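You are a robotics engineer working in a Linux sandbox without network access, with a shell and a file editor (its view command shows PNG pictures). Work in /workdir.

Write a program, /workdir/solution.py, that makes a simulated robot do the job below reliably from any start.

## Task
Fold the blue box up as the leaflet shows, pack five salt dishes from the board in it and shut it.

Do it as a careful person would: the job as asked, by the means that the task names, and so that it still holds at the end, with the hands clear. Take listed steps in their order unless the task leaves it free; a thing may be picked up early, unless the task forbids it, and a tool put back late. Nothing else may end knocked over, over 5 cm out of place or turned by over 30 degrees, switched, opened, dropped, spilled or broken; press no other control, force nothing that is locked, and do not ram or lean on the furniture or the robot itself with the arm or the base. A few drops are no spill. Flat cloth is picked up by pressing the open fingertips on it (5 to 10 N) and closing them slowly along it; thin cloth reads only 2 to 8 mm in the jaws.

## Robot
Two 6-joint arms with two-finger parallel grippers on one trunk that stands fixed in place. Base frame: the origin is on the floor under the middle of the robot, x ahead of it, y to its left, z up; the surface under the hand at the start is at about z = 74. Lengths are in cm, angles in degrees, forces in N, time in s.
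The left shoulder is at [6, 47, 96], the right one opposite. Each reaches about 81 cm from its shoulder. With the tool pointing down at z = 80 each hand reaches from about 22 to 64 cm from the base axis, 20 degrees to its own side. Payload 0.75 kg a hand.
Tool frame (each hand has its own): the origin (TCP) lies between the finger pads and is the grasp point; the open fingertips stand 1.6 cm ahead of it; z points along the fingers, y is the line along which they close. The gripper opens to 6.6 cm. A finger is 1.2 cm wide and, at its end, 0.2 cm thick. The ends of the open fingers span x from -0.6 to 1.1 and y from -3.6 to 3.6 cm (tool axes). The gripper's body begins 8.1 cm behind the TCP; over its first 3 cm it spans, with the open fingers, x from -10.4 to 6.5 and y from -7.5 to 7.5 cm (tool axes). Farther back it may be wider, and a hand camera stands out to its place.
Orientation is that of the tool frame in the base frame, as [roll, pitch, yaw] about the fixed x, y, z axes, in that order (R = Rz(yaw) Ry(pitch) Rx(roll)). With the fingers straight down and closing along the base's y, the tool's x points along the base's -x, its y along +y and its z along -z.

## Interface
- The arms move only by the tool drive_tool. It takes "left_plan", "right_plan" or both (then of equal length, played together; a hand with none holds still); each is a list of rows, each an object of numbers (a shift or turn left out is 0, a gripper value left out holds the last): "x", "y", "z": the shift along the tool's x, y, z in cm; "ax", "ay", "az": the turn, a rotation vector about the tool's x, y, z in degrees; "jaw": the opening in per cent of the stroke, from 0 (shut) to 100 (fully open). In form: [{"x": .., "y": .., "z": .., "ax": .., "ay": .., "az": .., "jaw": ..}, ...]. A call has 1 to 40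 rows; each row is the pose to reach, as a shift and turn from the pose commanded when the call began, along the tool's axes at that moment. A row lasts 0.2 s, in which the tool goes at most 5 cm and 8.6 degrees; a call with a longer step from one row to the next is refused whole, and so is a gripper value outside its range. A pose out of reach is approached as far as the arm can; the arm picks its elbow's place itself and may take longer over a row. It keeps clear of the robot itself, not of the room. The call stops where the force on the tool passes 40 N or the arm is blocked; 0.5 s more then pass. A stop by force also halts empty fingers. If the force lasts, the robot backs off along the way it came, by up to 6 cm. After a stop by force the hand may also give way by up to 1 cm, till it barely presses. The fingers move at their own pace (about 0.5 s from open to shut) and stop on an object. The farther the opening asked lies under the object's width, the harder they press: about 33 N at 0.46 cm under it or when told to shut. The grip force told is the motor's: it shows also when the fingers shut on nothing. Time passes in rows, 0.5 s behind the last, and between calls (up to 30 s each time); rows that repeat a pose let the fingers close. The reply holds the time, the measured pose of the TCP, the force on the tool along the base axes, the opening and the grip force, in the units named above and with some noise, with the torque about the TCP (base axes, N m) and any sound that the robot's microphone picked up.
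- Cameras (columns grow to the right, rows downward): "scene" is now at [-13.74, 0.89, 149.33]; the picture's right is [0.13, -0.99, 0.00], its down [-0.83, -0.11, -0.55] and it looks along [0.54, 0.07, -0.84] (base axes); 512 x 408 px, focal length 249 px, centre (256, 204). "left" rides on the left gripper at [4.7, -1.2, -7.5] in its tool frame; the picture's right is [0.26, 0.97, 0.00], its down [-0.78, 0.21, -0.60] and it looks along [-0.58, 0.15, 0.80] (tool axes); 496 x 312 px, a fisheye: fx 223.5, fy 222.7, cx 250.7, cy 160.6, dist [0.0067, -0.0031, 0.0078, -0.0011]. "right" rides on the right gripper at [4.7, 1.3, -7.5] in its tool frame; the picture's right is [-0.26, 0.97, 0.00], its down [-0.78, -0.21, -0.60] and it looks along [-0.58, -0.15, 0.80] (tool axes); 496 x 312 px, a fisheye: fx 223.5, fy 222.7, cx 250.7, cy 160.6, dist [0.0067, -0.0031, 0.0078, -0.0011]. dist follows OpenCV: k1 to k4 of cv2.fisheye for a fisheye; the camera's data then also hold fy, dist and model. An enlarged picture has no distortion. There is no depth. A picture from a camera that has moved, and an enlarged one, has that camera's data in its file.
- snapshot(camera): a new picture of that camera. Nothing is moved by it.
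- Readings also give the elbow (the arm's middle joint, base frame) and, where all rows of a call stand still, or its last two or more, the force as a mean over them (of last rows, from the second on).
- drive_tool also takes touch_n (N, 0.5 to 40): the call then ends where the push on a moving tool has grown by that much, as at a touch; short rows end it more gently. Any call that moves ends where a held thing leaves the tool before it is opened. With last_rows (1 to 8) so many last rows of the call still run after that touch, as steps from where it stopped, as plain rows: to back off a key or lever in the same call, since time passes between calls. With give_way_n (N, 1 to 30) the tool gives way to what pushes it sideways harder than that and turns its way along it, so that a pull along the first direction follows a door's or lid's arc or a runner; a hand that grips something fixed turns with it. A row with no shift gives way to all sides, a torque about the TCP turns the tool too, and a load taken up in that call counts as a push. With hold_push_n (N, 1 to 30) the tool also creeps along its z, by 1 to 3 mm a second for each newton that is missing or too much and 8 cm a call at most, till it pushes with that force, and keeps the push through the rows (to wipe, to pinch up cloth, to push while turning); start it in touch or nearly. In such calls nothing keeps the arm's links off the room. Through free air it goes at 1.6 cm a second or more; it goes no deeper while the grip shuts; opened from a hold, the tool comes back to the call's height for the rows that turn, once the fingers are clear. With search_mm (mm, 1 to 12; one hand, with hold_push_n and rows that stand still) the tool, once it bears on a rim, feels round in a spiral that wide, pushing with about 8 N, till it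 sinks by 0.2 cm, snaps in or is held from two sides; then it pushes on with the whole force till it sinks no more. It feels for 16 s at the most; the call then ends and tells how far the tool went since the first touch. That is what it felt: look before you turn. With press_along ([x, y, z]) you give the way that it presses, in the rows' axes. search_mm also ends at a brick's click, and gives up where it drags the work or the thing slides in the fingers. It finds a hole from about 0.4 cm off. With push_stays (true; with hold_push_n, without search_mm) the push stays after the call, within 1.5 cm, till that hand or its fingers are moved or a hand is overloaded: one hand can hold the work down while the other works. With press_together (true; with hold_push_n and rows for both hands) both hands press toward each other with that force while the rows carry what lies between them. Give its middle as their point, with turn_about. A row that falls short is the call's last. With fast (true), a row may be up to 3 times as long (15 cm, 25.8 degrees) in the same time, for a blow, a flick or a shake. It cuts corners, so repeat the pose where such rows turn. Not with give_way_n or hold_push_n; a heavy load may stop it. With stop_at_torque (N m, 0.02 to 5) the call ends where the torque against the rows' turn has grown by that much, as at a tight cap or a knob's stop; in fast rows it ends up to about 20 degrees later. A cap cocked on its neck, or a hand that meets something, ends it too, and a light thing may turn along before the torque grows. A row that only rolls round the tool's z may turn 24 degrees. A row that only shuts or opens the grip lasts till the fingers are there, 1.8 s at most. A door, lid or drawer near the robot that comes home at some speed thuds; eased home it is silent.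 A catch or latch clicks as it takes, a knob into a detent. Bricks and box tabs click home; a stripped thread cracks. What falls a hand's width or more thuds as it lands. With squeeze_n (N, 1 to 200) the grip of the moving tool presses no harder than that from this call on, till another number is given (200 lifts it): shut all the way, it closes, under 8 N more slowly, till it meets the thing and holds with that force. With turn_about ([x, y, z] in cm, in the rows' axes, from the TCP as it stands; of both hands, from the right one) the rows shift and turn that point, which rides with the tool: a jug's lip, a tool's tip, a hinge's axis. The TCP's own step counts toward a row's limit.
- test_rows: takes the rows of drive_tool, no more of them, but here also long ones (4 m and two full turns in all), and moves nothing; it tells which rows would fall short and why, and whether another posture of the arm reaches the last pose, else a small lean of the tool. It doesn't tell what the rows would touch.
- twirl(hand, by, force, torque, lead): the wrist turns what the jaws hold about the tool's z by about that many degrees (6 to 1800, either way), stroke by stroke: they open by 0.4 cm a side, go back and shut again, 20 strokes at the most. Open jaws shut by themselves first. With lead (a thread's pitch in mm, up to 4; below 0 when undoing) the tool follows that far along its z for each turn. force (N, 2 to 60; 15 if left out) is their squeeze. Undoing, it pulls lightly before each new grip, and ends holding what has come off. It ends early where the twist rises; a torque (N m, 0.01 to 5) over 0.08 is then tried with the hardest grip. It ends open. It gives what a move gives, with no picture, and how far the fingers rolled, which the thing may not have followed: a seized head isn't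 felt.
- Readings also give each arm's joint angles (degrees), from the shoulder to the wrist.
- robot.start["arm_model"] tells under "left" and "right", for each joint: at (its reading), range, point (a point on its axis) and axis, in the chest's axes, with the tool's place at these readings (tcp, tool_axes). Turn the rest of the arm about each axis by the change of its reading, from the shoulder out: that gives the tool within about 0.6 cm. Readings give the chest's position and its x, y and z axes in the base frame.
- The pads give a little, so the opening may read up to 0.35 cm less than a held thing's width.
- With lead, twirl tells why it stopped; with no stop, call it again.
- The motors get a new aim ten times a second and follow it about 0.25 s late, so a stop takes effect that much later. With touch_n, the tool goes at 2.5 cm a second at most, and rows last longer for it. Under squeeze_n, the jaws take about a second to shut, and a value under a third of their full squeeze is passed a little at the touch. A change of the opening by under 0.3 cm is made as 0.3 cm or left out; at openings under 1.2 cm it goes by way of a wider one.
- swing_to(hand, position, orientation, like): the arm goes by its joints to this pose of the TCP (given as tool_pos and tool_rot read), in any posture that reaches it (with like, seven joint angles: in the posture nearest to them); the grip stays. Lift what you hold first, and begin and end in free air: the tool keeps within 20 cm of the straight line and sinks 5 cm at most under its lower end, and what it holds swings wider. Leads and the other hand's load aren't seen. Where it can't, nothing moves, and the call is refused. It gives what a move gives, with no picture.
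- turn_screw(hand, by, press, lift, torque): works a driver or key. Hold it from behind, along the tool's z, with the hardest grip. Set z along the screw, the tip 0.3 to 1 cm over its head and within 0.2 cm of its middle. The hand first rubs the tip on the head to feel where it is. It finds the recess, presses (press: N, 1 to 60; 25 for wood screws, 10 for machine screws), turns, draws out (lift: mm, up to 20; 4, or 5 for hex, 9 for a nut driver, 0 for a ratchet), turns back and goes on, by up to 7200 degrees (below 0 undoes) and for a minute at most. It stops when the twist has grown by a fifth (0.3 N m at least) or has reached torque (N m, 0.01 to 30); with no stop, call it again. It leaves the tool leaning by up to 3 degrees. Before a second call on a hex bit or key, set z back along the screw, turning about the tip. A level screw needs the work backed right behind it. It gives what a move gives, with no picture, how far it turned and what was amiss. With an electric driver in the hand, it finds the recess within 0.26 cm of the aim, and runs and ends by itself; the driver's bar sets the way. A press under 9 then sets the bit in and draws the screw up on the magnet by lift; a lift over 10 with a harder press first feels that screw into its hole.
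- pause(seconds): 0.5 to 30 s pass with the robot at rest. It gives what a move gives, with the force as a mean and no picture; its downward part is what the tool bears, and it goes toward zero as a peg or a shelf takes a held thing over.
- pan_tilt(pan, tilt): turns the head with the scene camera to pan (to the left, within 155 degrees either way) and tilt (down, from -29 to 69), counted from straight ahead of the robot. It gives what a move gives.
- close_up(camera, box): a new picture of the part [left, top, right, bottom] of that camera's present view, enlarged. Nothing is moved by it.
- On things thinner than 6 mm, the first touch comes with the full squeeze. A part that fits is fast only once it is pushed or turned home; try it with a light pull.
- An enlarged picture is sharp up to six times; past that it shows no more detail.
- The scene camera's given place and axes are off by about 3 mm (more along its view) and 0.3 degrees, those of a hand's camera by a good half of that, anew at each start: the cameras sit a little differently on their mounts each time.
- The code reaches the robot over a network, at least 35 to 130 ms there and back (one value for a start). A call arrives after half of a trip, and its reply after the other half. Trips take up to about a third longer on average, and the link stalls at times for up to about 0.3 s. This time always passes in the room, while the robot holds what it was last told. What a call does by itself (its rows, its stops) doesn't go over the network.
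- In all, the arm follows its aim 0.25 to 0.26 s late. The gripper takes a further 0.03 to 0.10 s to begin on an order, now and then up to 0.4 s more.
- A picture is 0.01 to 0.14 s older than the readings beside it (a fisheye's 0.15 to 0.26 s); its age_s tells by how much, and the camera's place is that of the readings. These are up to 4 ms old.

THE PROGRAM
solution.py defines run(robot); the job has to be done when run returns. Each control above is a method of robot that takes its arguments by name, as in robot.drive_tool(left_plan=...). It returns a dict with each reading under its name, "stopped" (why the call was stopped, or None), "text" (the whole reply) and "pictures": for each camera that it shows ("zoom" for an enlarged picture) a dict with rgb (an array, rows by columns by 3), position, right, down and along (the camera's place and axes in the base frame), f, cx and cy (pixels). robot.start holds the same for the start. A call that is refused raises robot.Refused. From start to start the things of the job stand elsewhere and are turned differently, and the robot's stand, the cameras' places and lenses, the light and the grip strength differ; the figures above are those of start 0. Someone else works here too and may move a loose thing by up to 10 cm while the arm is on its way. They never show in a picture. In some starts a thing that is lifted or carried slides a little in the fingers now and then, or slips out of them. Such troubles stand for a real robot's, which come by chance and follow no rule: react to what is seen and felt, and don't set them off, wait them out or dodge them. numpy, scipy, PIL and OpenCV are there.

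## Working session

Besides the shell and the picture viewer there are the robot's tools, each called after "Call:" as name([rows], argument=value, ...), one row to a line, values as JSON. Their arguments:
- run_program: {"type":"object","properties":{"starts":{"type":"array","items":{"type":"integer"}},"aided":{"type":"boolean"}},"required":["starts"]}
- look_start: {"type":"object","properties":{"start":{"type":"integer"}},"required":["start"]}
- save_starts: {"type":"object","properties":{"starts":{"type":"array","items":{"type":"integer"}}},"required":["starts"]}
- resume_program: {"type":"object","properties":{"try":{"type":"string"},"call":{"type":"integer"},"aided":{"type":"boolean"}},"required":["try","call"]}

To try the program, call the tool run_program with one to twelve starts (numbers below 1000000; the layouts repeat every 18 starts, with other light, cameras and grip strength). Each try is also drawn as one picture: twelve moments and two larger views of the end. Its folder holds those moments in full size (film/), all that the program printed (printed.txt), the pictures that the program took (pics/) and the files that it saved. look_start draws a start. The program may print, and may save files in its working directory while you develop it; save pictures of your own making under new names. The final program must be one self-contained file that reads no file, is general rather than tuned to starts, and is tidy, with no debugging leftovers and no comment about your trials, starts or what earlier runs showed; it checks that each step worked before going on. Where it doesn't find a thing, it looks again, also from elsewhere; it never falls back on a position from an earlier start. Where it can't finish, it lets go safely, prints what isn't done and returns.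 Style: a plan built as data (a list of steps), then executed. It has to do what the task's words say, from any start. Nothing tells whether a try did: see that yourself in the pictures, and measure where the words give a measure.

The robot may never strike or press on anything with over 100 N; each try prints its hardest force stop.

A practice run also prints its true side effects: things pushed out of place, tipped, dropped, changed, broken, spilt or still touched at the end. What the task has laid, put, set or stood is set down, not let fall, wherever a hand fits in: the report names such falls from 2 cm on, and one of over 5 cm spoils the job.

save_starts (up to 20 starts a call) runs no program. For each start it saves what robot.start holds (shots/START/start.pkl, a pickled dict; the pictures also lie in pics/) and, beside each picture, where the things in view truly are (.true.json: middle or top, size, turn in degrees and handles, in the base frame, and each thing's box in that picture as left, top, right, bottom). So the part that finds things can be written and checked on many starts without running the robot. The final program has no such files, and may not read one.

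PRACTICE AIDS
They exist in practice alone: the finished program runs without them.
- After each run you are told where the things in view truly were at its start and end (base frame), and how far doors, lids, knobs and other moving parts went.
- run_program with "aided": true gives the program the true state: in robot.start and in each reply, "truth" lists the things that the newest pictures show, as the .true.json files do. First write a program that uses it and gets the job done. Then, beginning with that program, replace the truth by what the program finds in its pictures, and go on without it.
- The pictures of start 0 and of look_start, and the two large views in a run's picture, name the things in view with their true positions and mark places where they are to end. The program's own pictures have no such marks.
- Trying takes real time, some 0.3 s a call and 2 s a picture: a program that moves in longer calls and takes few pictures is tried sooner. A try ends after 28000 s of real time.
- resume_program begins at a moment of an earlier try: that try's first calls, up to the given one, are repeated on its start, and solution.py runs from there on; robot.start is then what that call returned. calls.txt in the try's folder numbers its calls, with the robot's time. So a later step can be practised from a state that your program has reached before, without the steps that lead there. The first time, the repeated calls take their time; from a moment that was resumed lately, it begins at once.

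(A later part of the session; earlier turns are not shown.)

```bash
cd /workdir && cat src/g_folds.py
```

```text
FLAP = ("front", "top", "inner")


def settled(held):
    """The angle to which a crease springs back after it was held for some seconds."""
    return 0.635 * held - 7


class Folder(Surveyor):
    """The folds of the leaflet."""

    def floor_spots(self, side, xs, nearest):
        """Places on the floor for a holding hand, from `nearest` back toward its own side."""
        s = SIGN[side]
        return [(x, y) for y in np.arange(nearest, 9.1 * s, 1.5 * s) for x in xs]

    def drag(self, poses):
        """Slide the open blank to a new place under two fingertips."""
        self.park("left")

        def slide(heading, lean):
            press = self.pressing(3.0, 0, heading, lean, 0, STROKE, [self.box], ("floor",))
            hold = inverse(self.box.pose) @ press.work[0].pose
            ways = [Way(pose @ hold, STROKE, box=Box(pose, self.box.angles)) for pose in poses]
            return press._replace(work=ways, leave=[self.above(ways[-1])])

        stroke = slide(*self.choose("right", slide, product((0, 30, 60, -30), (0, 12))))
        self.press("right", stroke, 8.0)
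        pulls = 3.0 * unit(np.diff(np.array(poses)[:, :3, 3], axis=0)) - 8.0 * Z_AXIS
        self.go("right", [way._replace(force=pull) for way, pull in zip(stroke.work[1:], pulls)], speed=4, mode=PRESSING)
        self.holding["right"], self.box = None, stroke.work[-1].box
        self.go("right", stroke.leave, mode=PRESSING)

    def peel_side(self, force=5.0):
        """Push a fingertip against the right side's edge and lift the edge by friction."""
        name, out = "right side", -self.box.pose[:3, 1]

        def edge(bank, x, lean, level=0.1):
            R = self.box.hand(0, lean, bank)

            def way(angle, off, up=0.0, push=0.0):
                box = self.box.folded({name: angle})
                panel = box.frames()[name]
                point = apply(panel, (x, -SIDE_TOP - off, level)) + up * Z_AXIS
                return Way(frame(R, point + R[:, 1] * STROKE / 2), STROKE, push * panel[:3, 1], box)

            start = self.box.angles[name]
            lift = [way(start + (45 - start) * t, -0.15 - 0.15 * t, push=force) for t in np.linspace(0, 1, 10)]
            return Stroke([self.above(way(start, 0.5)), way(start, 0.4, 0.7)],
                          [way(start, 0.4, -0.25), way(start, 0.3), way(start, -0.05)] + lift,
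                          [way(45, 0), way(45, 1.3), self.above(way(45, 1.3), 5)],
                          (name, "right front ear", "right back ear"))

        variant = self.choose("right", edge, product((45, 40, 35), (0, 3, -3), (0, -10, 10)))
        self.hold_for("right", edge(*variant), self.floor_spots("left", (0,), -1.0))
        stroke = self.begin("right", edge, variant)
        self.go("right", stroke.enter[-1:], settle=1)
        landed = self.go("right", stroke.work[:1], speed=2, mode=PRESSING)[2] - 0.25
        stroke = edge(*variant, 0.12 + landed)
        self.go("right", stroke.work[1:3], speed=2, mode=PRESSING)
        self.go("right", stroke.work[3:4], speed=2, mode=PRESSING)
        for way in stroke.work[4:]:
            self.go("right", [way], speed=2, mode=LOADED)
        self.wait(4)
        self.check("right")
        self.go("right", stroke.leave, speed=5, mode=PRESSING)

    def fold_side(self, side, peak=171, wait=8):
        """Bend a side wall well past where it is to stand, since it springs back."""
        s, name = SIGN[side], side + " side"

        def overbend(out, bank, heading, x, gap=2.4):
            R, start = self.box.hand(heading, 0, -s * bank), self.box.angles[name]

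            def way(angle, off=0.0):
                return self.finger_way(self.box.folded({name: angle}), name, (x, s * (HALF_Y + 3.0)), R, s, gap, off)

            first = way(start, 0.4)
            first = first._replace(pose=shifted(first.pose, out * s * self.box.pose[:3, 1]))
            back = [way(angle) for angle in np.linspace(peak, 0.58 * peak, 6)[1:]] + [way(0.5 * peak, 0.8)]
            return Stroke([self.above(first), first],
                          [way(start, 0.3)] + [way(t) for t in np.r_[start + 5:min(peak, 120):9, 120:peak:2, peak]],
                          back + [self.above(back[-1])], (name, side + " front ear", side + " back ear"))

        variant = self.choose(side, overbend, product((1.5, 1.05), (30, 24, 36), (0, -12, 12), (0, -3, 3)))
        self.hold_for(side, overbend(*variant), self.floor_spots(OTHER[side], (0,), 1.0 * s))
        self.perform(side, overbend, variant, wait)

    def fold_ear(self, side, end):
        """Pinch an ear from above and swing it in by the wrist, well past square."""
        s, e, name = SIGN[side], {"front": -1, "back": 1}[end], f"{side} {end} ear"

        def ear(peak, lean, heading):
            start, wall = self.box.angles[name], self.box.angles[side + " side"]
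            spot, turn = (e * (EAR_X + 2.8), s * (HALF_Y + 2.0), CARD / 2), rot((-90 * s, 0, 0)) @ hand(heading, lean)

            def way(angle, gap=0.0):
                share = np.interp(angle - max(start, 0), (0, 30), (0, 1)) * (gap == 0)
                box = self.box.folded({name: angle, side + " side": wall + share * (90.5 - wall)})
                panel = box.frames()[name]
                return Way(frame(panel[:3, :3] @ turn, apply(panel, spot)), gap, -3.0 * share * Z_AXIS, box)

            around, done = way(start, 3.0), way(settled(peak), 2.0)
            return Stroke([self.above(around, 7.5), self.above(around, 4.8), around],
                          [way(start)] * 3 + [way(t) for t in np.r_[start + 6:peak:7, peak]],
                          [way(t) for t in np.linspace(peak, settled(peak), 7)[1:]] + [done, self.above(done, 7.5)],
                          (name, side + " side"))

        peaks = (152, 144) if self.box.angles[name] > 40 else (152, 144, 125, 100)
        variant = self.choose("right", ear, product(peaks, (0, -12, 12), (0, 180)), enough=0.65)
        if side == "right":
            self.hold_for("right", ear(*variant), self.floor_spots("left", (0,), 3.0))
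        else:
            self.park("left")
        self.perform("right", ear, variant, 7)

    def pin_for(self, stroke, name, spots):
        """The left hand's shut fingertips hold a panel on the table, close to its crease."""
        other = arm_cloud(self.arms["right"], all_ways(stroke))
        boxes = [way.box for way in stroke.work[::-3]]

        def pin(spot, turn, lean, bank):
            heading = self.bearing("left", self.box.at(*spot, 0)) + turn
            return self.pressing(*spot, heading, lean, bank, 0.0, boxes, (name, "floor"))

        variant = self.choose("left", pin, product(spots, (0, -25, 25, -50), (12, 24, 36), (0, 12, -12)), other)
        self.press("left", pin(*variant), 16.0)

    def crease_by_lever(self, name):
        """Start a crease of the floor: the left hand pins the panel, the right one lifts the floor by the right side."""
        x, share, pins = {"left side": (2.5, 1.0, [(x, HALF_Y + 1.2) for x in (2, 0, 4)]),
                          "front": (2.8, 0.6, [(-HALF_X - 1.2, y) for y in (1, 4, 6, 9, 11)])}[name]

        def lever(angle, lean):
            wall = self.box.frames()["right side"] @ frame(p=(x, -HALF_Y - 1.2, CARD / 2))
            grip = inverse(self.box.pose) @ wall @ frame(rot((90, 0, 0)) @ hand(0, -np.sign(x) * lean))

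            def way(tip, gap=0.0):
                box = self.box.tipped(name, tip)
                R = (self.box.tipped(name, share * tip).pose @ grip)[:3, :3]
                return Way(frame(R, box.at(*grip[:3, 3])), gap, box=box)

            around = way(0, 2.5)
            over = around._replace(pose=around.pose @ frame(p=(0, 0, -3.8)))
            return Stroke([self.above(over, 9), over, around], [way(t) for t in np.linspace(0, angle, 9)],
                          [around, over, self.above(over, 9)], ("right side", "floor"))

        variant = self.choose("right", lever, product((50, 44), (15, 5, -5, 25) if share < 1 else (0, -12, 12)))
        self.pin_for(lever(*variant), name, pins)
        stroke = self.begin("right", lever, variant, speed=6)
        self.go("right", stroke.work[:1], mode=PRESSING, dwell=2)
        self.go("right", stroke.work[1:], speed=6, mode=LOADED)
        self.wait(6)
        self.check("right")
        self.go("right", stroke.work[:3:-1], speed=10, mode=LOADED)
        self.let_go("left")
        self.go("right", stroke.work[3::-1], speed=8, mode=LOADED)
        self.go("right", stroke.leave, mode=PRESSING)

    def lifting(self, wall, name, spot, reach, gives, R, touched):
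        """A finger goes under a flap from the right and pushes a wall up against the ears."""
        start = self.box.angles[wall]

        def way(t, off=0.0):
            box = self.box.folded({wall: start + t * (90 - start)})
            box = box.folded({flap: box.angles[flap] + t * give for flap, give in gives.items()})
            return self.finger_way(box, name, spot, R, -1, off=off)

        def beside(way):
            return way._replace(pose=shifted(way.pose, -(spot[1] + reach + 1.3) * self.box.pose[:3, 1]))

        first, back = way(0, 0.3), [way(t) for t in (0.85, 0.7, 0.55)] + [way(0.4, 0.3)]
        return Stroke([self.above(beside(first), 9), beside(first)], [first] + [way(t) for t in np.linspace(0.08, 1, 10)],
                      back + [beside(back[-1]), self.above(beside(back[-1]), 11)], touched)

    def raise_front(self):
        def under_flap(x, bank, heading, lean):
            return self.lifting("front", "inner", (x, -11.3), 12.6, {"top": 7, "inner": 5},
                                self.box.hand(heading, lean, bank), FLAP)

        variant = self.choose("right", under_flap, product((-12.4, -11.5), (30, 24, 40), (10, 25, 40), (0, -12, -24)))
        self.hold_for("right", under_flap(*variant), self.floor_spots("left", (4.5, 2.5, 0.5), 3.0), ("back",))
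        self.perform("right", under_flap, variant, 5)

    def straddling(self, pose, spare, box):
        """From a frame with shut fingers inside the front wall, the way with the other finger `spare` before it."""
        local = inverse(box.pose) @ pose
        wall = apply(inverse(local), [(-HALF_X - CARD / 2, local[1, 3], z) for z in (min(WALL, local[2, 3]), WALL + 0.2)])
        gap = (wall[:, 1] + 0.096 * np.minimum(wall[:, 2], 0)).max() + spare
        return Way(pose @ frame(p=(0, gap / 2, 0)), gap, box=box)

    def roll_front(self):
        """One finger rolls the inner wall over the ears until its tabs meet the floor. A slanted pinch then lifts
        them over it, and a loose grip strokes them down into their slots."""
        def rolled(y, lean, x, z, bank, spare=0.0):
            box = self.box.folded(dict(zip(FLAP, (90, 80, 100))))
            return self.straddling(frame(box.hand(90, lean, bank), box.at(x, y, z)), spare, box)

        def roll(y, lean):
            front, top, inner = [self.box.angles[name] for name in FLAP]
            shapes = [(front, top, inner, 0, 2.9), (90, top + 6, inner + 4, -18, 3.2),
                      (91, max(45, top + 12), max(8, inner + 6), -18, 2.7), (90, 85, max(15, inner + 12), -3, 2.8),
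                      (89, 97, max(35, inner + 18), 14, 3.2), (89, 97, 54, 26, 3.55)]

            def way(t, off=0.0):
                *angles, bank, along = [np.interp(t, range(len(shapes)), values) for values in zip(*shapes)]
                box = self.box.folded(dict(zip(FLAP, angles)))
                pose = self.finger_way(box, "inner", (-TOP_END - along, y), box.hand(90, lean, bank), -1, 0.0, off).pose
                if t < 3:
                    gap = np.interp(t, (0.5, 2.25), (0, way(3).gap))
                    return Way(pose @ frame(p=(0, gap / 2, 0)), gap, box=box)
                return self.straddling(pose, np.interp(t, (3, 5), (0.7, 0.3)), box)

            edge = apply(inverse(self.box.pose) @ self.box.frames()["inner"], (-INNER_END, y, 0))
            first = Way(frame(self.box.hand(90, lean, 10), self.box.at(*edge - (1.5, 0, 1.4))), 0.0, box=self.box)
            opened = rolled(y, lean, -4.6, 1.8, 3, 0.8)
            return Stroke([self.above(first, 11), first], [way(t) for t in np.linspace(0.25, 5, 20)],
                          [rolled(y, lean, -5.4, 1.2, 34), opened, self.above(opened, 10)], FLAP + ("right front ear",))

        variant = self.choose("right", roll, product((-8.0, -6), (5, 15, -5)))
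        self.hold_for("right", roll(*variant), self.floor_spots("left", (4.5, 2.5, 0.5), 3.0), ("back",))
        stroke, arm = self.begin("right", roll, variant), self.arms["right"]
        wide, shut = stroke.work[-1], rolled(*variant, -5.4, 1.3, 26)
        self.heard = ""
        self.go("right", stroke.work[:-3], speed=4, mode=LOADED)
        for _ in range(5):
            self.go("right", stroke.work[-3:-1], speed=3, mode=LOADED, settle=2)
            self.go("right", [wide], speed=3, mode=PRESSING)
            self.check("right")
            gaps = [STROKE] * 2
            while len(gaps) < 16 and gaps[-2] - arm.gap > 0.04:
                gaps.append(arm.gap)
                share = np.clip((wide.gap - arm.gap + 0.4) / (wide.gap - shut.gap), 0, 1)
                self.go("right", [Way(blend(wide.pose, shut.pose, share), 0.0)], speed=3, mode=PRESSING, dwell=6)
                self.check("right")
            if arm.gap < 2.0:
                self.go("right", [Way(about(self.box.at(-HALF_X, 0, WALL), 12 * self.box.pose[:3, 1]) @ shut.pose, 0.0)],
                        speed=2, mode=PRESSING, dwell=6)
                self.check("right")
                loose = [rolled(*variant, -5.35, z, bank, 0.05) for z, bank in ((1.5, 26), (1.5, 14), (1.4, 3), (1.0, 3))]
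                self.go("right", loose, speed=2, mode=PRESSING, dwell=6)
                self.check("right")
            if "click" in self.heard:
                break
        self.go("right", stroke.leave[1:], speed=6, mode=PRESSING)

    def crease_back(self):
        """Start the back wall's crease: take the box by its front wall and tip it over that crease."""
        def tipping(angle, y, lean):
            def way(tip, gap=0.0):
                box = self.box.tipped("back", tip)
                return Way(box.pose @ frame(hand(90, lean, np.interp(tip, (0, 12), (0, 6))), (-HALF_X + 0.3, y, 1.2)),
                           gap, box=box)

            around = way(0, 3.0)
            return Stroke([self.above(around, 8), self.above(around, 5), around],
                          [way(t) for t in np.linspace(0, angle, 11)], [around, self.above(around, 8)],
                          FLAP + ("right front ear", "floor"))

        self.park("left")
        variant = self.choose("right", tipping, product((48, 42, 36), (-4, -8), (5, 15, -5)))
        stroke = self.begin("right", tipping, variant, speed=6)
        self.go("right", stroke.work[:1], mode=PRESSING, dwell=2)
        self.go("right", stroke.work[1:], speed=6, mode=LOADED)
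        self.wait(6)
        self.check("right")
        self.go("right", stroke.work[-2::-1], speed=8, mode=LOADED)
        self.go("right", stroke.leave, mode=PRESSING)

    def clamp_for(self, stroke):
        """The left hand takes the front wall and presses the box on the table."""
        other = arm_cloud(self.arms["right"], all_ways(stroke)[::2] + stroke.work[-1:])
        boxes = [way.box for way in stroke.work[::-4]]

        def clamp(y, lean, turn):
            around = Way(frame(self.box.hand(-90, lean), self.box.at(-HALF_X + 0.3, y, 1.4)), 3.0, box=self.box)
            work = [Way(around.pose, 0.0, box=box) for box in boxes]
            return flipped(Stroke([self.above(around, 8), self.above(around, 5), around], work, [],
                                  FLAP + ("left front ear",)), turn)

        now = self.holding["left"]
        if now and now.touched[0] == "front" and self.room(
                "left", [now.work[0]._replace(box=box) for box in boxes], other, now.touched) >= 0.7 * ROOMY:
            return
        self.press("left", clamp(*self.choose("left", clamp, product((3, 5, 7, 0, 9), (15, 25, 35, 45), (0, 180)), other)), 12.0)

    def raise_back(self):
        def under_wing(x, bank, heading, lean):
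            return self.lifting("back", "right wing", (x, -14.2), WING_END, {"lid": 8, "right wing": 6},
                                self.box.hand(heading, lean, bank), ("right wing", "lid", "back"))

        variant = self.choose("right", under_wing, product((17.5, 15), (40, 50, 30), (-10, 0, -25), (12, 24, 0)))
        self.clamp_for(under_wing(*variant))
        self.perform("right", under_wing, variant, 6)

    def gripping(self, box, name, spot, slant=0.0, gap=0.0, down=0.0):
        """The fingers on both faces of a panel of the lid, pointing toward the back wall."""
        panel = box.frames()[name]
        return Way(frame(panel[:3, :3] @ rot_y(90) @ hand(90, 0, slant), apply(panel, (*spot, CARD / 2))),
                   gap, -down * Z_AXIS, box)

    def crease_lid(self):
        """Take the lid from above and bend it forward, so that afterwards it stands upright by itself."""
        def bend(peak, y, tilt, turn):
            back, lid, depth = self.box.angles["back"], self.box.angles["lid"], 5.3

            def way(back, lid, slant=0.0, spare=0.0):
                gap = max(0.0, depth * (sind(-slant) - 0.096 * cosd(slant)) + CARD) * (slant < 0) + 2 * spare
                way = self.gripping(self.box.folded({"back": back, "lid": lid}), "lid", (TUCK_END - depth, y), slant, gap)
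                return way._replace(pose=way.pose @ frame(p=(0, (spare - gap / 2 + CARD / 2) * (gap > 0), 0)))

            slant = min(-1.0, back + lid + tilt - 90)
            around, upright = way(back, lid, slant, 0.8), max(0.0, lid - tilt)
            rising = [way(back + t * (90 - back), lid, (1 - t) * slant) for t in np.linspace(0, 1, 8)]
            done = way(50, settled(peak), 0, 1.3)
            return flipped(Stroke([self.above(around, 17), around], rising + [way(90, t, -5) ._replace(gap=0.0) for t in np.linspace(lid + 6, peak, 9)],
                                  [way(90 - 40 * t, peak + t * (settled(peak) - peak)) for t in np.linspace(0.15, 1, 7)]
                                  + [done, self.above(done, 20)], ("lid", "tuck")), turn)

        self.park("left")
        variant = self.choose("right", bend, product((66, 58, 50), (-2, -6), (10, 0), (0, 180)))
        self.perform("right", bend, variant, 7, speed=6)

    def fold_wing(self, side):
        """Pinch a wing of the lid from above and swing it in by the wrist."""
        s, name = SIGN[side], side + " wing"

        def swing(tilt, turn, peak=164):
            start, back = self.box.angles[name], self.box.angles["back"]

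            def way(angle, gap=0.0):
                share = np.interp(angle - start, (0, 40), (0, 1))
                box = self.box.folded({name: angle, "back": back + 10 * share * (gap == 0), "tuck": min(0.0, 150 - 1.3 * angle)})
                way = self.gripping(box, name, (18.8, s * 14.8), 0, gap)
                return way._replace(pose=way.pose @ frame(rot_y(s * np.interp(angle, (70, 125), (tilt, 30)))))

            def over(way, up, before=0.0):
                return way._replace(pose=shifted(way.pose, way.box.frames()["lid"][:3, :3] @ (up, 0, before)))

            around, done = way(start, 3.0), way(settled(peak), 2.0)
            return flipped(Stroke([over(around, 2.5, 5 * cosd(min(start, 90)) + 2), over(around, 2.5), around],
                                  [way(start)] * 3 + [way(t) for t in np.r_[start + 6:peak:7, peak]],
                                  [way(t) for t in np.linspace(peak, settled(peak), 7)[1:]] + [done, over(done, 2.5), over(done, 3, 4)],
                                  (name, "tuck", "lid")), turn)

        variant = self.choose("right", swing, product((30, 20, 10, 0), (90 - 90 * s, 90 + 90 * s)), enough=0.6)
        self.lean_on_front(swing(*variant))
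        self.perform("right", swing, variant, 8)

    def carry(self, poses):
        """Take the box by its front wall and slide it to a new place."""
        def slide(y, lean):
            def way(pose, gap=0.0):
                return Way(pose @ frame(hand(90, lean), (-HALF_X + 0.3, y, 1.4)), gap, box=Box(pose, self.box.angles))

            around, done = way(self.box.pose, 3.0), way(poses[-1], 3.0)
            return Stroke([self.above(around, 8), self.above(around, 5), around],
                          [way(self.box.pose)] * 4 + [way(pose) for pose in poses[1:]], [done, self.above(done, 8)],
                          FLAP + ("right front ear",))

        self.park("left")
        self.perform("right", slide, self.choose("right", slide, product((-3, -7, 2), (5, 15, -5))), 0.5)
        self.box = Box(poses[-1], self.box.angles)

    def lean_on_front(self, stroke):
        """The left hand's shut fingers press on the top of the front wall."""
        other = arm_cloud(self.arms["right"], all_ways(stroke)[::2] + stroke.work[-1:])
        boxes = [way.box for way in stroke.work[::-4]]

        def rest(spin, y, lean, turn):
            heading = self.bearing("left", self.box.at(-HALF_X, y, 0)) + turn
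            return flipped(self.pressing(-HALF_X + 0.4 + 0.5 * cosd(heading), y, heading, lean, 0, 0.0, boxes, FLAP,
                                         WALL + 0.15), spin)

        self.press("left", rest(*self.choose("left", rest, product((0, 90, -90), (0, -5, 5, -9, 9), (25, 40), (0, -25, 25)), other)), 12.0)

    def fold_tuck(self):
        """Pinch the lid's front flap and turn it inward, drawing the lid back to give the hand room."""
        def turning(shape, y, lean, turn):
            peak, low = shape
            back, lid, start = [self.box.angles[name] for name in ("back", "lid", "tuck")]

            def way(angle, share, gap=0.0, lead=0.0):
                share = 1 + share * (low / (back + lid) - 1)
                box = self.box.folded({"back": share * back, "lid": share * lid, "tuck": angle})
                way = self.gripping(box, "tuck", (LID_END + 0.9, y), -lead, gap)
                return way._replace(pose=way.pose @ frame(rot_y(-lean)))

            around, done = way(start, 0, 2.6), way(settled(peak), 0.4, 2.2)
            over, off = [way._replace(pose=way.pose @ frame(p=(0, 0, -4))) for way in (around, done)]
            return flipped(Stroke([self.above(over, 21), over, around],
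                                  [way(start, 0)] * 3 + [way(start + t * (peak - start), t ** 2, 0, 5) for t in np.linspace(0, 1, 14)[1:]],
                                  [way(peak + t * (settled(peak) - peak), 1 - 0.6 * t) for t in np.linspace(0, 1, 7)[1:]]
                                  + [done, off], ("tuck", "lid")), turn)

        variant = self.choose("right", turning, product(((115, 45), (115, 35), (115, 25), (105, 25)), (4, -4), (0, 15), (0, 180)))
        self.lean_on_front(turning(*variant))
        self.perform("right", turning, variant, 6, speed=6)

    def lid_way(self, back, lid, lean, turn, off=0.0):
        """One finger on the lid's outer face, the other behind the back wall as soon as it gets there."""
        box = self.box.folded({"back": back, "lid": lid})
        spot = apply(inverse(box.pose) @ box.frames()["lid"], (BEND_X + 5.7, 0, -off))
        bank = min(58.0, np.degrees(np.arccos(np.clip((HALF_X + CARD / 2 - spot[0]) / STROKE, 0, 1))))
        R = hand(90, lean, bank)
        return Way(box.pose @ frame(R, spot - R[:, 1] * STROKE / 2) @ frame(rot_z(turn)), STROKE, box=box)

    def shut_lid(self):
        """The right hand brings the lid down and backs the hinge. The left one keeps the box from sliding
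        and guides the flap in, whose spring then holds the lid."""
        def lowering(lean, turn):
            back, lid = self.box.angles["back"], self.box.angles["lid"]
            first = self.lid_way(back, lid, lean, turn, 1.2)
            behind = first._replace(pose=first.pose @ frame(p=(0, 0, -3)))
            shapes = list(np.linspace((back, lid), (90, 42), 9)) + [(90, 60), (90, 67)]
            work = [self.lid_way(*shape, lean, turn) for shape in shapes]
            return Stroke([self.above(behind, 8), behind, first], work, [], ("lid", "back"))

        variant = self.choose("right", lowering, product((0, 15, -15), (0, 180)))
        other = arm_cloud(self.arms["right"], all_ways(lowering(*variant))[::2])

        def guiding(heading, y, spin, lean):
            def way(x, z):
                return Way(frame(self.box.hand(heading, lean) @ rot_z(spin), self.box.at(x, y, z)), 0.0)

            return Stroke([way(-8.3, 7.5), way(-7.6, 2.5), way(-6.5, 2.5)],
                          [way(-8.3, 2.7), way(-8.3, 6.7), way(-7.3, 6.7), way(-5.9, 6.2), way(-4.45, 5.8)],
                          [way(-7.5, 5.9), way(-7.6, 2.5), way(-6.5, 2.5)], ())

        def lower(lid, backing, down):
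            force = -backing * self.box.pose[:3, 0] - down * Z_AXIS
            miss = self.go("right", [self.lid_way(90, lid, *variant)._replace(force=force)], speed=2, mode=PRESSING)[2]
            self.check("right")
            return miss

        posture = self.choose("left", guiding, product((15, 25, 5, -10), (0, -4, -8), (-90, 90), (45, 52)), other)
        guide = self.begin("left", guiding, posture, speed=5)
        work = self.begin("right", lowering, variant).work
        work = [way._replace(force=-np.interp(way.box.angles["back"], (65, 90), (0, 5)) * self.box.pose[:3, 0]) for way in work]
        self.go("right", work[:6], speed=4, mode=LOADED)
        self.go("right", work[6:9], speed=3, mode=PRESSING)
        lower(60, 3, 2)
        lower(67, 2, 1)
        self.wait(2)
        self.box = work[-1].box
        self.look()
        guide = guiding(*posture)
        self.go("left", guide.work[:3], speed=4, settle=1)
        self.go("left", guide.work[3:], speed=3, settle=2)
        self.check("left")
        lower(72, 0, 2)
        lower(78, 0, 2)
        self.go("left", guide.leave, speed=4)
        if lower(84, 0, 2) < 0.7:
            lower(90, 0, 2)
            lower(90, 0, 5)
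            self.wait(10)
        self.go("right", [self.above(self.lid_way(90, 90, *variant), 14)], speed=5, mode=PRESSING)
        self.go("left", guide.enter[::-1], mode=PRESSING)
```

```bash
cd /workdir && cat src/a_geometry.py src/b_arm.py src/c_box.py src/c_hand.py
```

```text
import re
from collections import namedtuple
from itertools import product

import cv2
import numpy as np
from scipy.ndimage import binary_fill_holes, map_coordinates
from scipy.optimize import least_squares
from scipy.spatial import ConvexHull, cKDTree
from scipy.spatial.distance import cdist
from scipy.spatial.transform import Rotation


class Trouble(Exception):
    """A step did not work and cannot be put right."""


# ---------------------------------------------------------------- geometry (cm, degrees)

X_AXIS, Y_AXIS, Z_AXIS = np.eye(3)


def vec(*values):
    return np.array(values, float)


def unit(v):
    return v / np.maximum(np.linalg.norm(v, axis=-1, keepdims=True), 1e-12)


def sind(a):
    return np.sin(np.radians(a))


def cosd(a):
    return np.cos(np.radians(a))


def wrap(a):
    return (a + 180.0) % 360.0 - 180.0


def rot(rotvec):
    return cv2.Rodrigues(np.radians(np.asarray(rotvec, float)))[0]


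def rotvec(R):
    return Rotation.from_matrix(R).as_rotvec(degrees=True)


def rot_y(a):
    c, s = cosd(a), sind(a)
    return np.array([[c, 0, s], [0, 1, 0], [-s, 0, c]])


def rot_z(a):
    c, s = cosd(a), sind(a)
    return np.array([[c, -s, 0], [s, c, 0], [0, 0, 1]])


def frame(R=np.eye(3), p=(0, 0, 0)):
    T = np.eye(4)
    T[:3, :3], T[:3, 3] = R, p
    return T


def shifted(T, by):
    return frame(T[:3, :3], T[:3, 3] + by)


def inverse(T):
    return frame(T[:3, :3].T, -T[:3, :3].T @ T[:3, 3])


def apply(T, points):
    return np.asarray(points, float) @ T[:3, :3].T + T[:3, 3]


def nudge(six):
    """A small shift and turn as a frame."""
    return frame(rot(six[3:]), six[:3])


def about(point, turn):
    """The frame that turns by a rotation vector about a point."""
    R = rot(turn)
    return frame(R, point - R @ point)


def blend(A, B, t):
    R = A[:3, :3] @ rot(t * rotvec(A[:3, :3].T @ B[:3, :3]))
    return frame(R, (1 - t) * A[:3, 3] + t * B[:3, 3])


def apart(A, B):
    """Distance and angle between two frames."""
    c = (np.trace(A[:3, :3].T @ B[:3, :3]) - 1) / 2
    return np.linalg.norm(A[:3, 3] - B[:3, 3]), np.degrees(np.arccos(np.clip(c, -1, 1)))


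# ---------------------------------------------------------------- the arms

SIDES = ("left", "right")
SIGN = {"left": 1, "right": -1}
UPPER_ARM, FOREARM, WRIST_TO_TCP = vec(6, 0, 30), 30.0, 19.97
JOINT_LOW, JOINT_HIGH = vec(-172, -100, 6, -172, -100, -172), vec(172, 68, 172, 172, 122, 172)
TIP = frame(p=(0.25, 0, 1.6))       # midway between the fingertips, in the tool frame
STROKE = 6.6
STICTION = vec(0.14, 1.2, 0.4, 0.12, 0.27, 0.15)        # by how much a moving joint trails its aim
STIFFNESS = vec(75, 460, 400, 135, 65, 18)              # of the joints, N cm per degree


def read_pose(reply, side):
    R = Rotation.from_euler("xyz", reply[side + "_tool_rot"], degrees=True).as_matrix()
    return frame(R, reply[side + "_tool_pos"])


def camera_frame(picture):
    axes = np.c_[picture["right"], picture["down"], picture["along"]]
    return frame(Rotation.from_matrix(axes).as_matrix(), picture["position"])


class Arm:
    """One arm: its kinematics, what it was last told, and the errors of its readings."""

    def __init__(self, side, start):
        self.side, self.spin = side, -SIGN[side]
        self.shoulder = vec(*start["arm_model"][side]["point"][1]) + np.round(start["chest position"], 1)
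        self.command = read_pose(start, side)
        self.camera = inverse(self.command) @ camera_frame(start["pictures"][side])
        self.offset = np.zeros(6)       # true joint angles less the readings
        self.mount = np.zeros(6)        # true place of the hand camera on its mount
        self.bias = np.zeros(6)         # further lead that the joints need, whichever way they move
        self.drag = np.zeros(6)         # and the part of it that changes with the way
        self.sense = np.zeros(6)        # the way each joint moved last
        self.read(start)
        self.goal = self.joints         # the readings it was last sent to
        self.push = np.zeros(3)         # the force it was last told to exert
        self.opening = self.gap         # the opening it was last told

    def read(self, reply):
        self.joints = np.delete(vec(*reply[self.side + "_joint angles"]), 2)
        finer = self.solve(read_pose(reply, self.side), self.joints)
        if finer is not None and np.abs(finer - self.joints).max() < 1.0:
            self.joints = finer
        self.gap = reply[self.side + "_finger_gap"]
        self.force = vec(*reply[self.side + "_contact_force"])

    def links(self, q):
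        """Elbow, wrist and tool frame at joint angles q."""
        R = rot_z(self.spin * q[0]) @ rot_y(q[1])
        elbow = self.shoulder + R @ UPPER_ARM
        R = R @ rot_y(q[2]) @ rot_z(self.spin * q[3])
        wrist = elbow + FOREARM * R[:, 2]
        R = R @ rot_y(q[4]) @ rot_z(self.spin * q[5])
        return elbow, wrist, frame(R, wrist + WRIST_TO_TCP * R[:, 2])

    def tool(self, q):
        return self.links(q)[2]

    def solve(self, T, near=None):
        """Joint angles for a tool frame, or None where it is out of reach."""
        w = T[:3, 3] - WRIST_TO_TCP * T[:3, 2] - self.shoulder
        a, b, d = np.linalg.norm(UPPER_ARM), FOREARM, np.linalg.norm(w)
        if not abs(a - b) < d < a + b:
            return None
        heading, crank = np.degrees(np.arctan2(w[1], w[0])), np.degrees(np.arctan2(UPPER_ARM[0], UPPER_ARM[2]))
        lift = np.degrees(np.arctan2(np.hypot(w[0], w[1]), w[2]) - np.arccos((a * a + d * d - b * b) / (2 * a * d))) - crank
        bend = 180 - np.degrees(np.arccos((a * a + b * b - d * d) / (2 * a * b))) + crank
        M = (rot_z(heading) @ rot_y(lift + bend)).T @ T[:3, :3]
        roll, pitch, twist = np.degrees([np.arctan2(M[1, 2], M[0, 2]), np.arccos(np.clip(M[2, 2], -1, 1)),
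                                         np.arctan2(M[2, 1], -M[2, 0])])
        if near is not None and abs(wrap(self.spin * roll - near[3])) > 90:
            roll, pitch, twist = roll + 180, -pitch, twist + 180
        return vec(self.spin * heading, lift, bend, wrap(self.spin * roll), pitch, wrap(self.spin * twist))

    def tip(self, q=None):
        """The true frame of the fingertips."""
        return self.tool((self.joints if q is None else q) + self.offset) @ TIP

    def joints_for(self, tip, near=None):
        """The readings at which the fingertips truly are in this frame."""
        q = self.solve(tip @ inverse(TIP), near)
        return None if q is None else q - self.offset

    def eye(self, q):
        """The true frame of the hand camera at the readings q."""
        return self.tool(q + self.offset) @ self.camera @ nudge(self.mount)

    def limbs(self, q):
        """Points along the forearm."""
        elbow, wrist, _ = self.links(q)
        return np.linspace(wrist, elbow, 9)

    def ease(self, q):
        """How far the arm is from its limits and its singular postures; 0 at the limit, 1 or more when at ease."""
        span = np.linalg.norm(self.links(q)[1] - self.shoulder)
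        return min((59 - span) / 2, (span - 18) / 4, (q[4] - 10) / 6, (q - JOINT_LOW).min() / 4,
                   (JOINT_HIGH - q).min() / 4)

    def resign(self):
        """Take the present posture as the one that was asked for."""
        self.command, self.sense = self.tool(self.joints), np.zeros(6)

    def give(self, q, force):
        """By how much the aims must lead for the fingertips to push with this force."""
        if not np.any(force):
            return np.zeros(6)
        slope = np.array([self.tip(q + d)[:3, 3] - self.tip(q - d)[:3, 3] for d in 0.5 * np.eye(6)])
        return np.degrees(slope @ force) / STIFFNESS

    def lead(self, q):
        """By how much the aims must lead against friction and sag; the shoulder's share grows with the reach."""
        reach = np.linalg.norm((self.links(q)[1] - self.shoulder)[:2]) - 45
        shoulder = (0.019 * self.sense[1] - 0.027) * reach - 0.35
        return self.sense * (STICTION + self.drag) + self.bias + vec(0, shoulder, 0, 0, 0, 0)

    def aims(self, path, forces):
        """Motor aims along a path of readings."""
        aims, turned = [], self.joints
        for q, force in zip(path, forces):
            step = q - turned
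            moves = (step * self.sense > 0) | (np.abs(step) > 0.08)
            self.sense = np.where(moves, np.sign(step), self.sense)
            turned = np.where(moves, q, turned)
            aims.append(q + self.lead(q) + self.give(q, force))
        self.goal = path[-1]
        return aims

    def learn(self, before, joints):
        """Take up what is left between goal and reading, in the given joints."""
        left = np.clip(self.goal - self.joints, -1.0, 1.0)
        telling = (np.abs(self.joints - before) > 0.1) | (left * self.sense > 0)
        left = left * telling * joints
        self.bias += 0.5 * left
        self.drag = np.clip(self.drag + 0.2 * left * self.sense, -0.5 * STICTION, 0.5 * STICTION)


def hand(heading, lean=0.0, bank=0.0):
    """Fingers down, the hand camera looking toward `heading`; the fingertips lead that way by `lean`
    and to its left by `bank`."""
    return rot_z(heading) @ rot_y(-lean) @ rot((bank, 0, 0)) @ np.diag([-1.0, 1, -1])


# ---------------------------------------------------------------- the box
# Box axes: x from the front wall to the lid, y to the left, z up; the origin is on the table under the floor's middle.

CARD = 0.27
HALF_X, HALF_Y, WALL = 6.14, 13.15, 3.95
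EAR_X, FRONT_EAR_END, BACK_EAR_END = 5.85, 10.78, 10.45
SIDE_TOP, TOP_END, INNER_END, TAB_END = 17.0, 10.7, 14.37, 14.67
LID_END, LID_Y, TUCK_END, WING_END = 21.25, 12.72, 24.35, 15.75
BEND_X = HALF_X + WALL


def mirrored(half):
    return half + [(x, -y) for x, y in reversed(half)]


def make_panels():
    """name: (parent, point on the crease, axis of the fold, outline on the flat blank)"""
    panels = {
        "floor": (None, (0, 0), (0, 1), mirrored([(-HALF_X, HALF_Y), (HALF_X, HALF_Y)])),
        "front": ("floor", (-HALF_X, 0), (0, 1), mirrored([(-BEND_X, HALF_Y), (-HALF_X, HALF_Y)])),
        "top": ("front", (-BEND_X, 0), (0, 1), mirrored([(-TOP_END, 12.8), (-BEND_X, 12.8)])),
        "inner": ("top", (-TOP_END, 0), (0, 1), mirrored([(-INNER_END, 5.45), (-TAB_END, 5.6), (-TAB_END, 8.8),
                                                          (-INNER_END, 8.95), (-INNER_END, 12.5), (-TOP_END, 12.8)])),
        "back": ("floor", (HALF_X, 0), (0, -1), mirrored([(HALF_X, HALF_Y), (BEND_X, HALF_Y)])),
        "lid": ("back", (BEND_X, 0), (0, -1), mirrored([(BEND_X, LID_Y), (LID_END, LID_Y)])),
        "tuck": ("lid", (LID_END, 0), (0, -1), mirrored([(LID_END, 12.15), (TUCK_END, 11.0)])),
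    }
    for side, s in SIGN.items():
        for name, parent, point, axis, outline in (
                ("side", "floor", (0, HALF_Y), (s, 0),
                 [(-EAR_X, HALF_Y), (-EAR_X, SIDE_TOP), (EAR_X, SIDE_TOP), (EAR_X, HALF_Y)]),
                ("front ear", side + " side", (-EAR_X, 15), (0, 1),
                 [(-EAR_X, 13.45), (-FRONT_EAR_END, 13.45), (-FRONT_EAR_END, 15.8), (-8.95, 16.8), (-EAR_X, 16.8)]),
                ("back ear", side + " side", (EAR_X, 15), (0, -1),
                 [(EAR_X, 16.8), (8.5, 16.8), (BACK_EAR_END, 15.8), (BACK_EAR_END, 13.45), (EAR_X, 13.45)]),
                ("wing", "lid", (15, LID_Y), (s, 0),
                 [(10.65, LID_Y), (10.75, 13.3), (11.2, 13.95), (12.2, 14.8), (13.95, WING_END), (19.45, WING_END),
                  (20.6, LID_Y)])):
            panels[side + " " + name] = (parent, (point[0], s * point[1]), axis, [(x, s * y) for x, y in outline][::s])
    return panels


PANELS = make_panels()
CREASES = list(PANELS)[1:]
GRID = 20


def panel_masks():
    masks = np.zeros((len(PANELS), 44 * GRID, 38 * GRID), np.uint8)
    for mask, (_, _, _, outline) in zip(masks, PANELS.values()):
        corners = (np.array(outline) + (17, 19)) * GRID - 0.5
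        cv2.fillPoly(mask, [np.round(corners[:, ::-1] * 16).astype(np.int32)], 1, shift=4)
    return masks.astype(bool)


PANEL_MASKS = panel_masks()


def on_panel(name, points):
    """Which of these points of the flat blank lie within a panel's outline."""
    mask = PANEL_MASKS[list(PANELS).index(name)]
    cell = np.floor(np.clip((points[:, :2] + (17, 19)) * GRID, 0, np.array(mask.shape) - 1)).astype(int)
    return mask[cell[:, 0], cell[:, 1]]


def panel_points(name):
    """Points along a panel's outline and across its face."""
    corners = np.c_[PANELS[name][3], np.full(len(PANELS[name][3]), CARD / 2)]
    rim = [np.linspace(a, b, int(np.linalg.norm(b - a) / 0.7) + 1, endpoint=False)
           for a, b in zip(corners, np.roll(corners, -1, 0))]
    grid = np.array(list(product(np.arange(-15, 25, 1.3), np.arange(-16.9, 17, 1.3), [CARD / 2])))
    return np.concatenate(rim + [grid[on_panel(name, grid)]])


PANEL_POINTS = {name: panel_points(name) for name in PANELS}


class Box:
    """Where the box lies and how far each crease is folded."""

    def __init__(self, pose, angles=None):
        self.pose = pose
        self.angles = dict(angles or dict.fromkeys(CREASES, 0.0))

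    def folded(self, angles):
        return Box(self.pose, {**self.angles, **angles})

    def frames(self):
        """For each panel, the frame that takes it from the flat blank to the room."""
        frames = {"floor": self.pose}
        for name in CREASES:
            parent, point, axis, _ = PANELS[name]
            frames[name] = frames[parent] @ about(vec(*point, CARD / 2), self.angles[name] * vec(*axis, 0))
        return frames

    def stack(self):
        return np.array(list(self.frames().values()))

    def at(self, *point):
        return apply(self.pose, point)

    def hand(self, heading, lean=0.0, bank=0.0):
        return self.pose[:3, :3] @ hand(heading, lean, bank)

    def tipped(self, name, angle):
        """The box turned about one of the floor's creases, with that panel left lying on the table."""
        _, point, axis, _ = PANELS[name]
        turn = about(vec(*point, CARD / 2), -angle * vec(*axis, 0))
        return Box(self.pose @ turn, {**self.angles, name: angle})

    def points(self, skip=()):
        """Points of all panels, and which of them belong to the panels in `skip`."""
        frames = self.frames()
        return (np.concatenate([apply(frames[name], p) for name, p in PANEL_POINTS.items()]),
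                np.concatenate([np.full(len(p), name in skip) for name, p in PANEL_POINTS.items()]))


# ---------------------------------------------------------------- the hand's shape, in the fingertips' frame

def finger_section(depth, count):
    """Points across the finger on the +y side, its inner face at y = 0."""
    return [(x, y, -depth) for x in np.linspace(-0.5 - 0.37 * depth, 0.5 + 0.21 * depth, count)
            for y in (0.096 * depth, 0.15 + 0.42 * depth)]


def block(x0, x1, y0, y1, z0, z1, spacing=1.4):
    """Points on the faces of a block."""
    low, high = vec(x0, y0, z0), vec(x1, y1, z1)
    axes = [np.linspace(a, b, int(np.ceil((b - a) / spacing)) + 1) for a, b in zip(low, high)]
    points = np.stack(np.meshgrid(*axes), -1).reshape(-1, 3)
    return points[((points == low) | (points == high)).any(1)]


def planes(points):
    return np.unique(ConvexHull(points).equations.round(6), axis=0)


def outside(solid, points):
    """How far the points are at least from a convex solid; negative inside it."""
    return (points @ solid[:, :3].T + solid[:, 3]).max(1)


FINGER = np.concatenate([finger_section(depth, 7) for depth in np.arange(0, 7, 0.12)])
FINGER_COARSE = np.concatenate([finger_section(depth, 3) for depth in np.linspace(0, 8.8, 9)])
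BODY_PARTS = [block(-4, 2.6, -7.5, 7.5, -11.4, -8.8), block(2.6, 6.2, -2.8, 2.8, -11, -8.6),
              block(-11.6, -2.5, -2.2, 2.2, -15.3, -11), block(-2.8, 2.8, -3.2, 3.2, -22, -11.4, 2.0)]
BODY = np.concatenate(BODY_PARTS)
FINGER_SOLID, BODY_SOLIDS = planes(FINGER_COARSE), [planes(part) for part in BODY_PARTS]
LINK_RADIUS = 3.2


def finger(which, gap, points=FINGER):
    return (points + vec(0, gap / 2, 0)) * vec(1, which, 1)


def hand_points(gap):
    return np.r_[finger(1, gap, FINGER_COARSE), finger(-1, gap, FINGER_COARSE), BODY]


def hand_distance(pose, gap, points):
    """How far each point is from the fingers and from the rest of a hand."""
    local = apply(inverse(pose), points)
    body = np.min([outside(solid, local) for solid in BODY_SOLIDS], 0)
    local[:, 1] = np.abs(local[:, 1]) - gap / 2
    return outside(FINGER_SOLID, local), body


def touching(box, name, spot, R, which, gap, face=-1):
    """The frame of the fingertips at which one finger, its tip over a spot of a panel, just touches the panel's
    outer (-1) or inner (1) face. R is the hand's orientation in the room."""
    panel = box.frames()[name]
    local = inverse(panel) @ frame(R)
    local[:3, 3] = vec(*spot, 0) - local[:3, 1] * which * gap / 2
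    points = apply(local, finger(which, gap))
    nearest = (face * points[on_panel(name, points), 2]).min()
    local[2, 3] += (1 + face) * CARD / 2 - face * nearest
    return panel @ local
```

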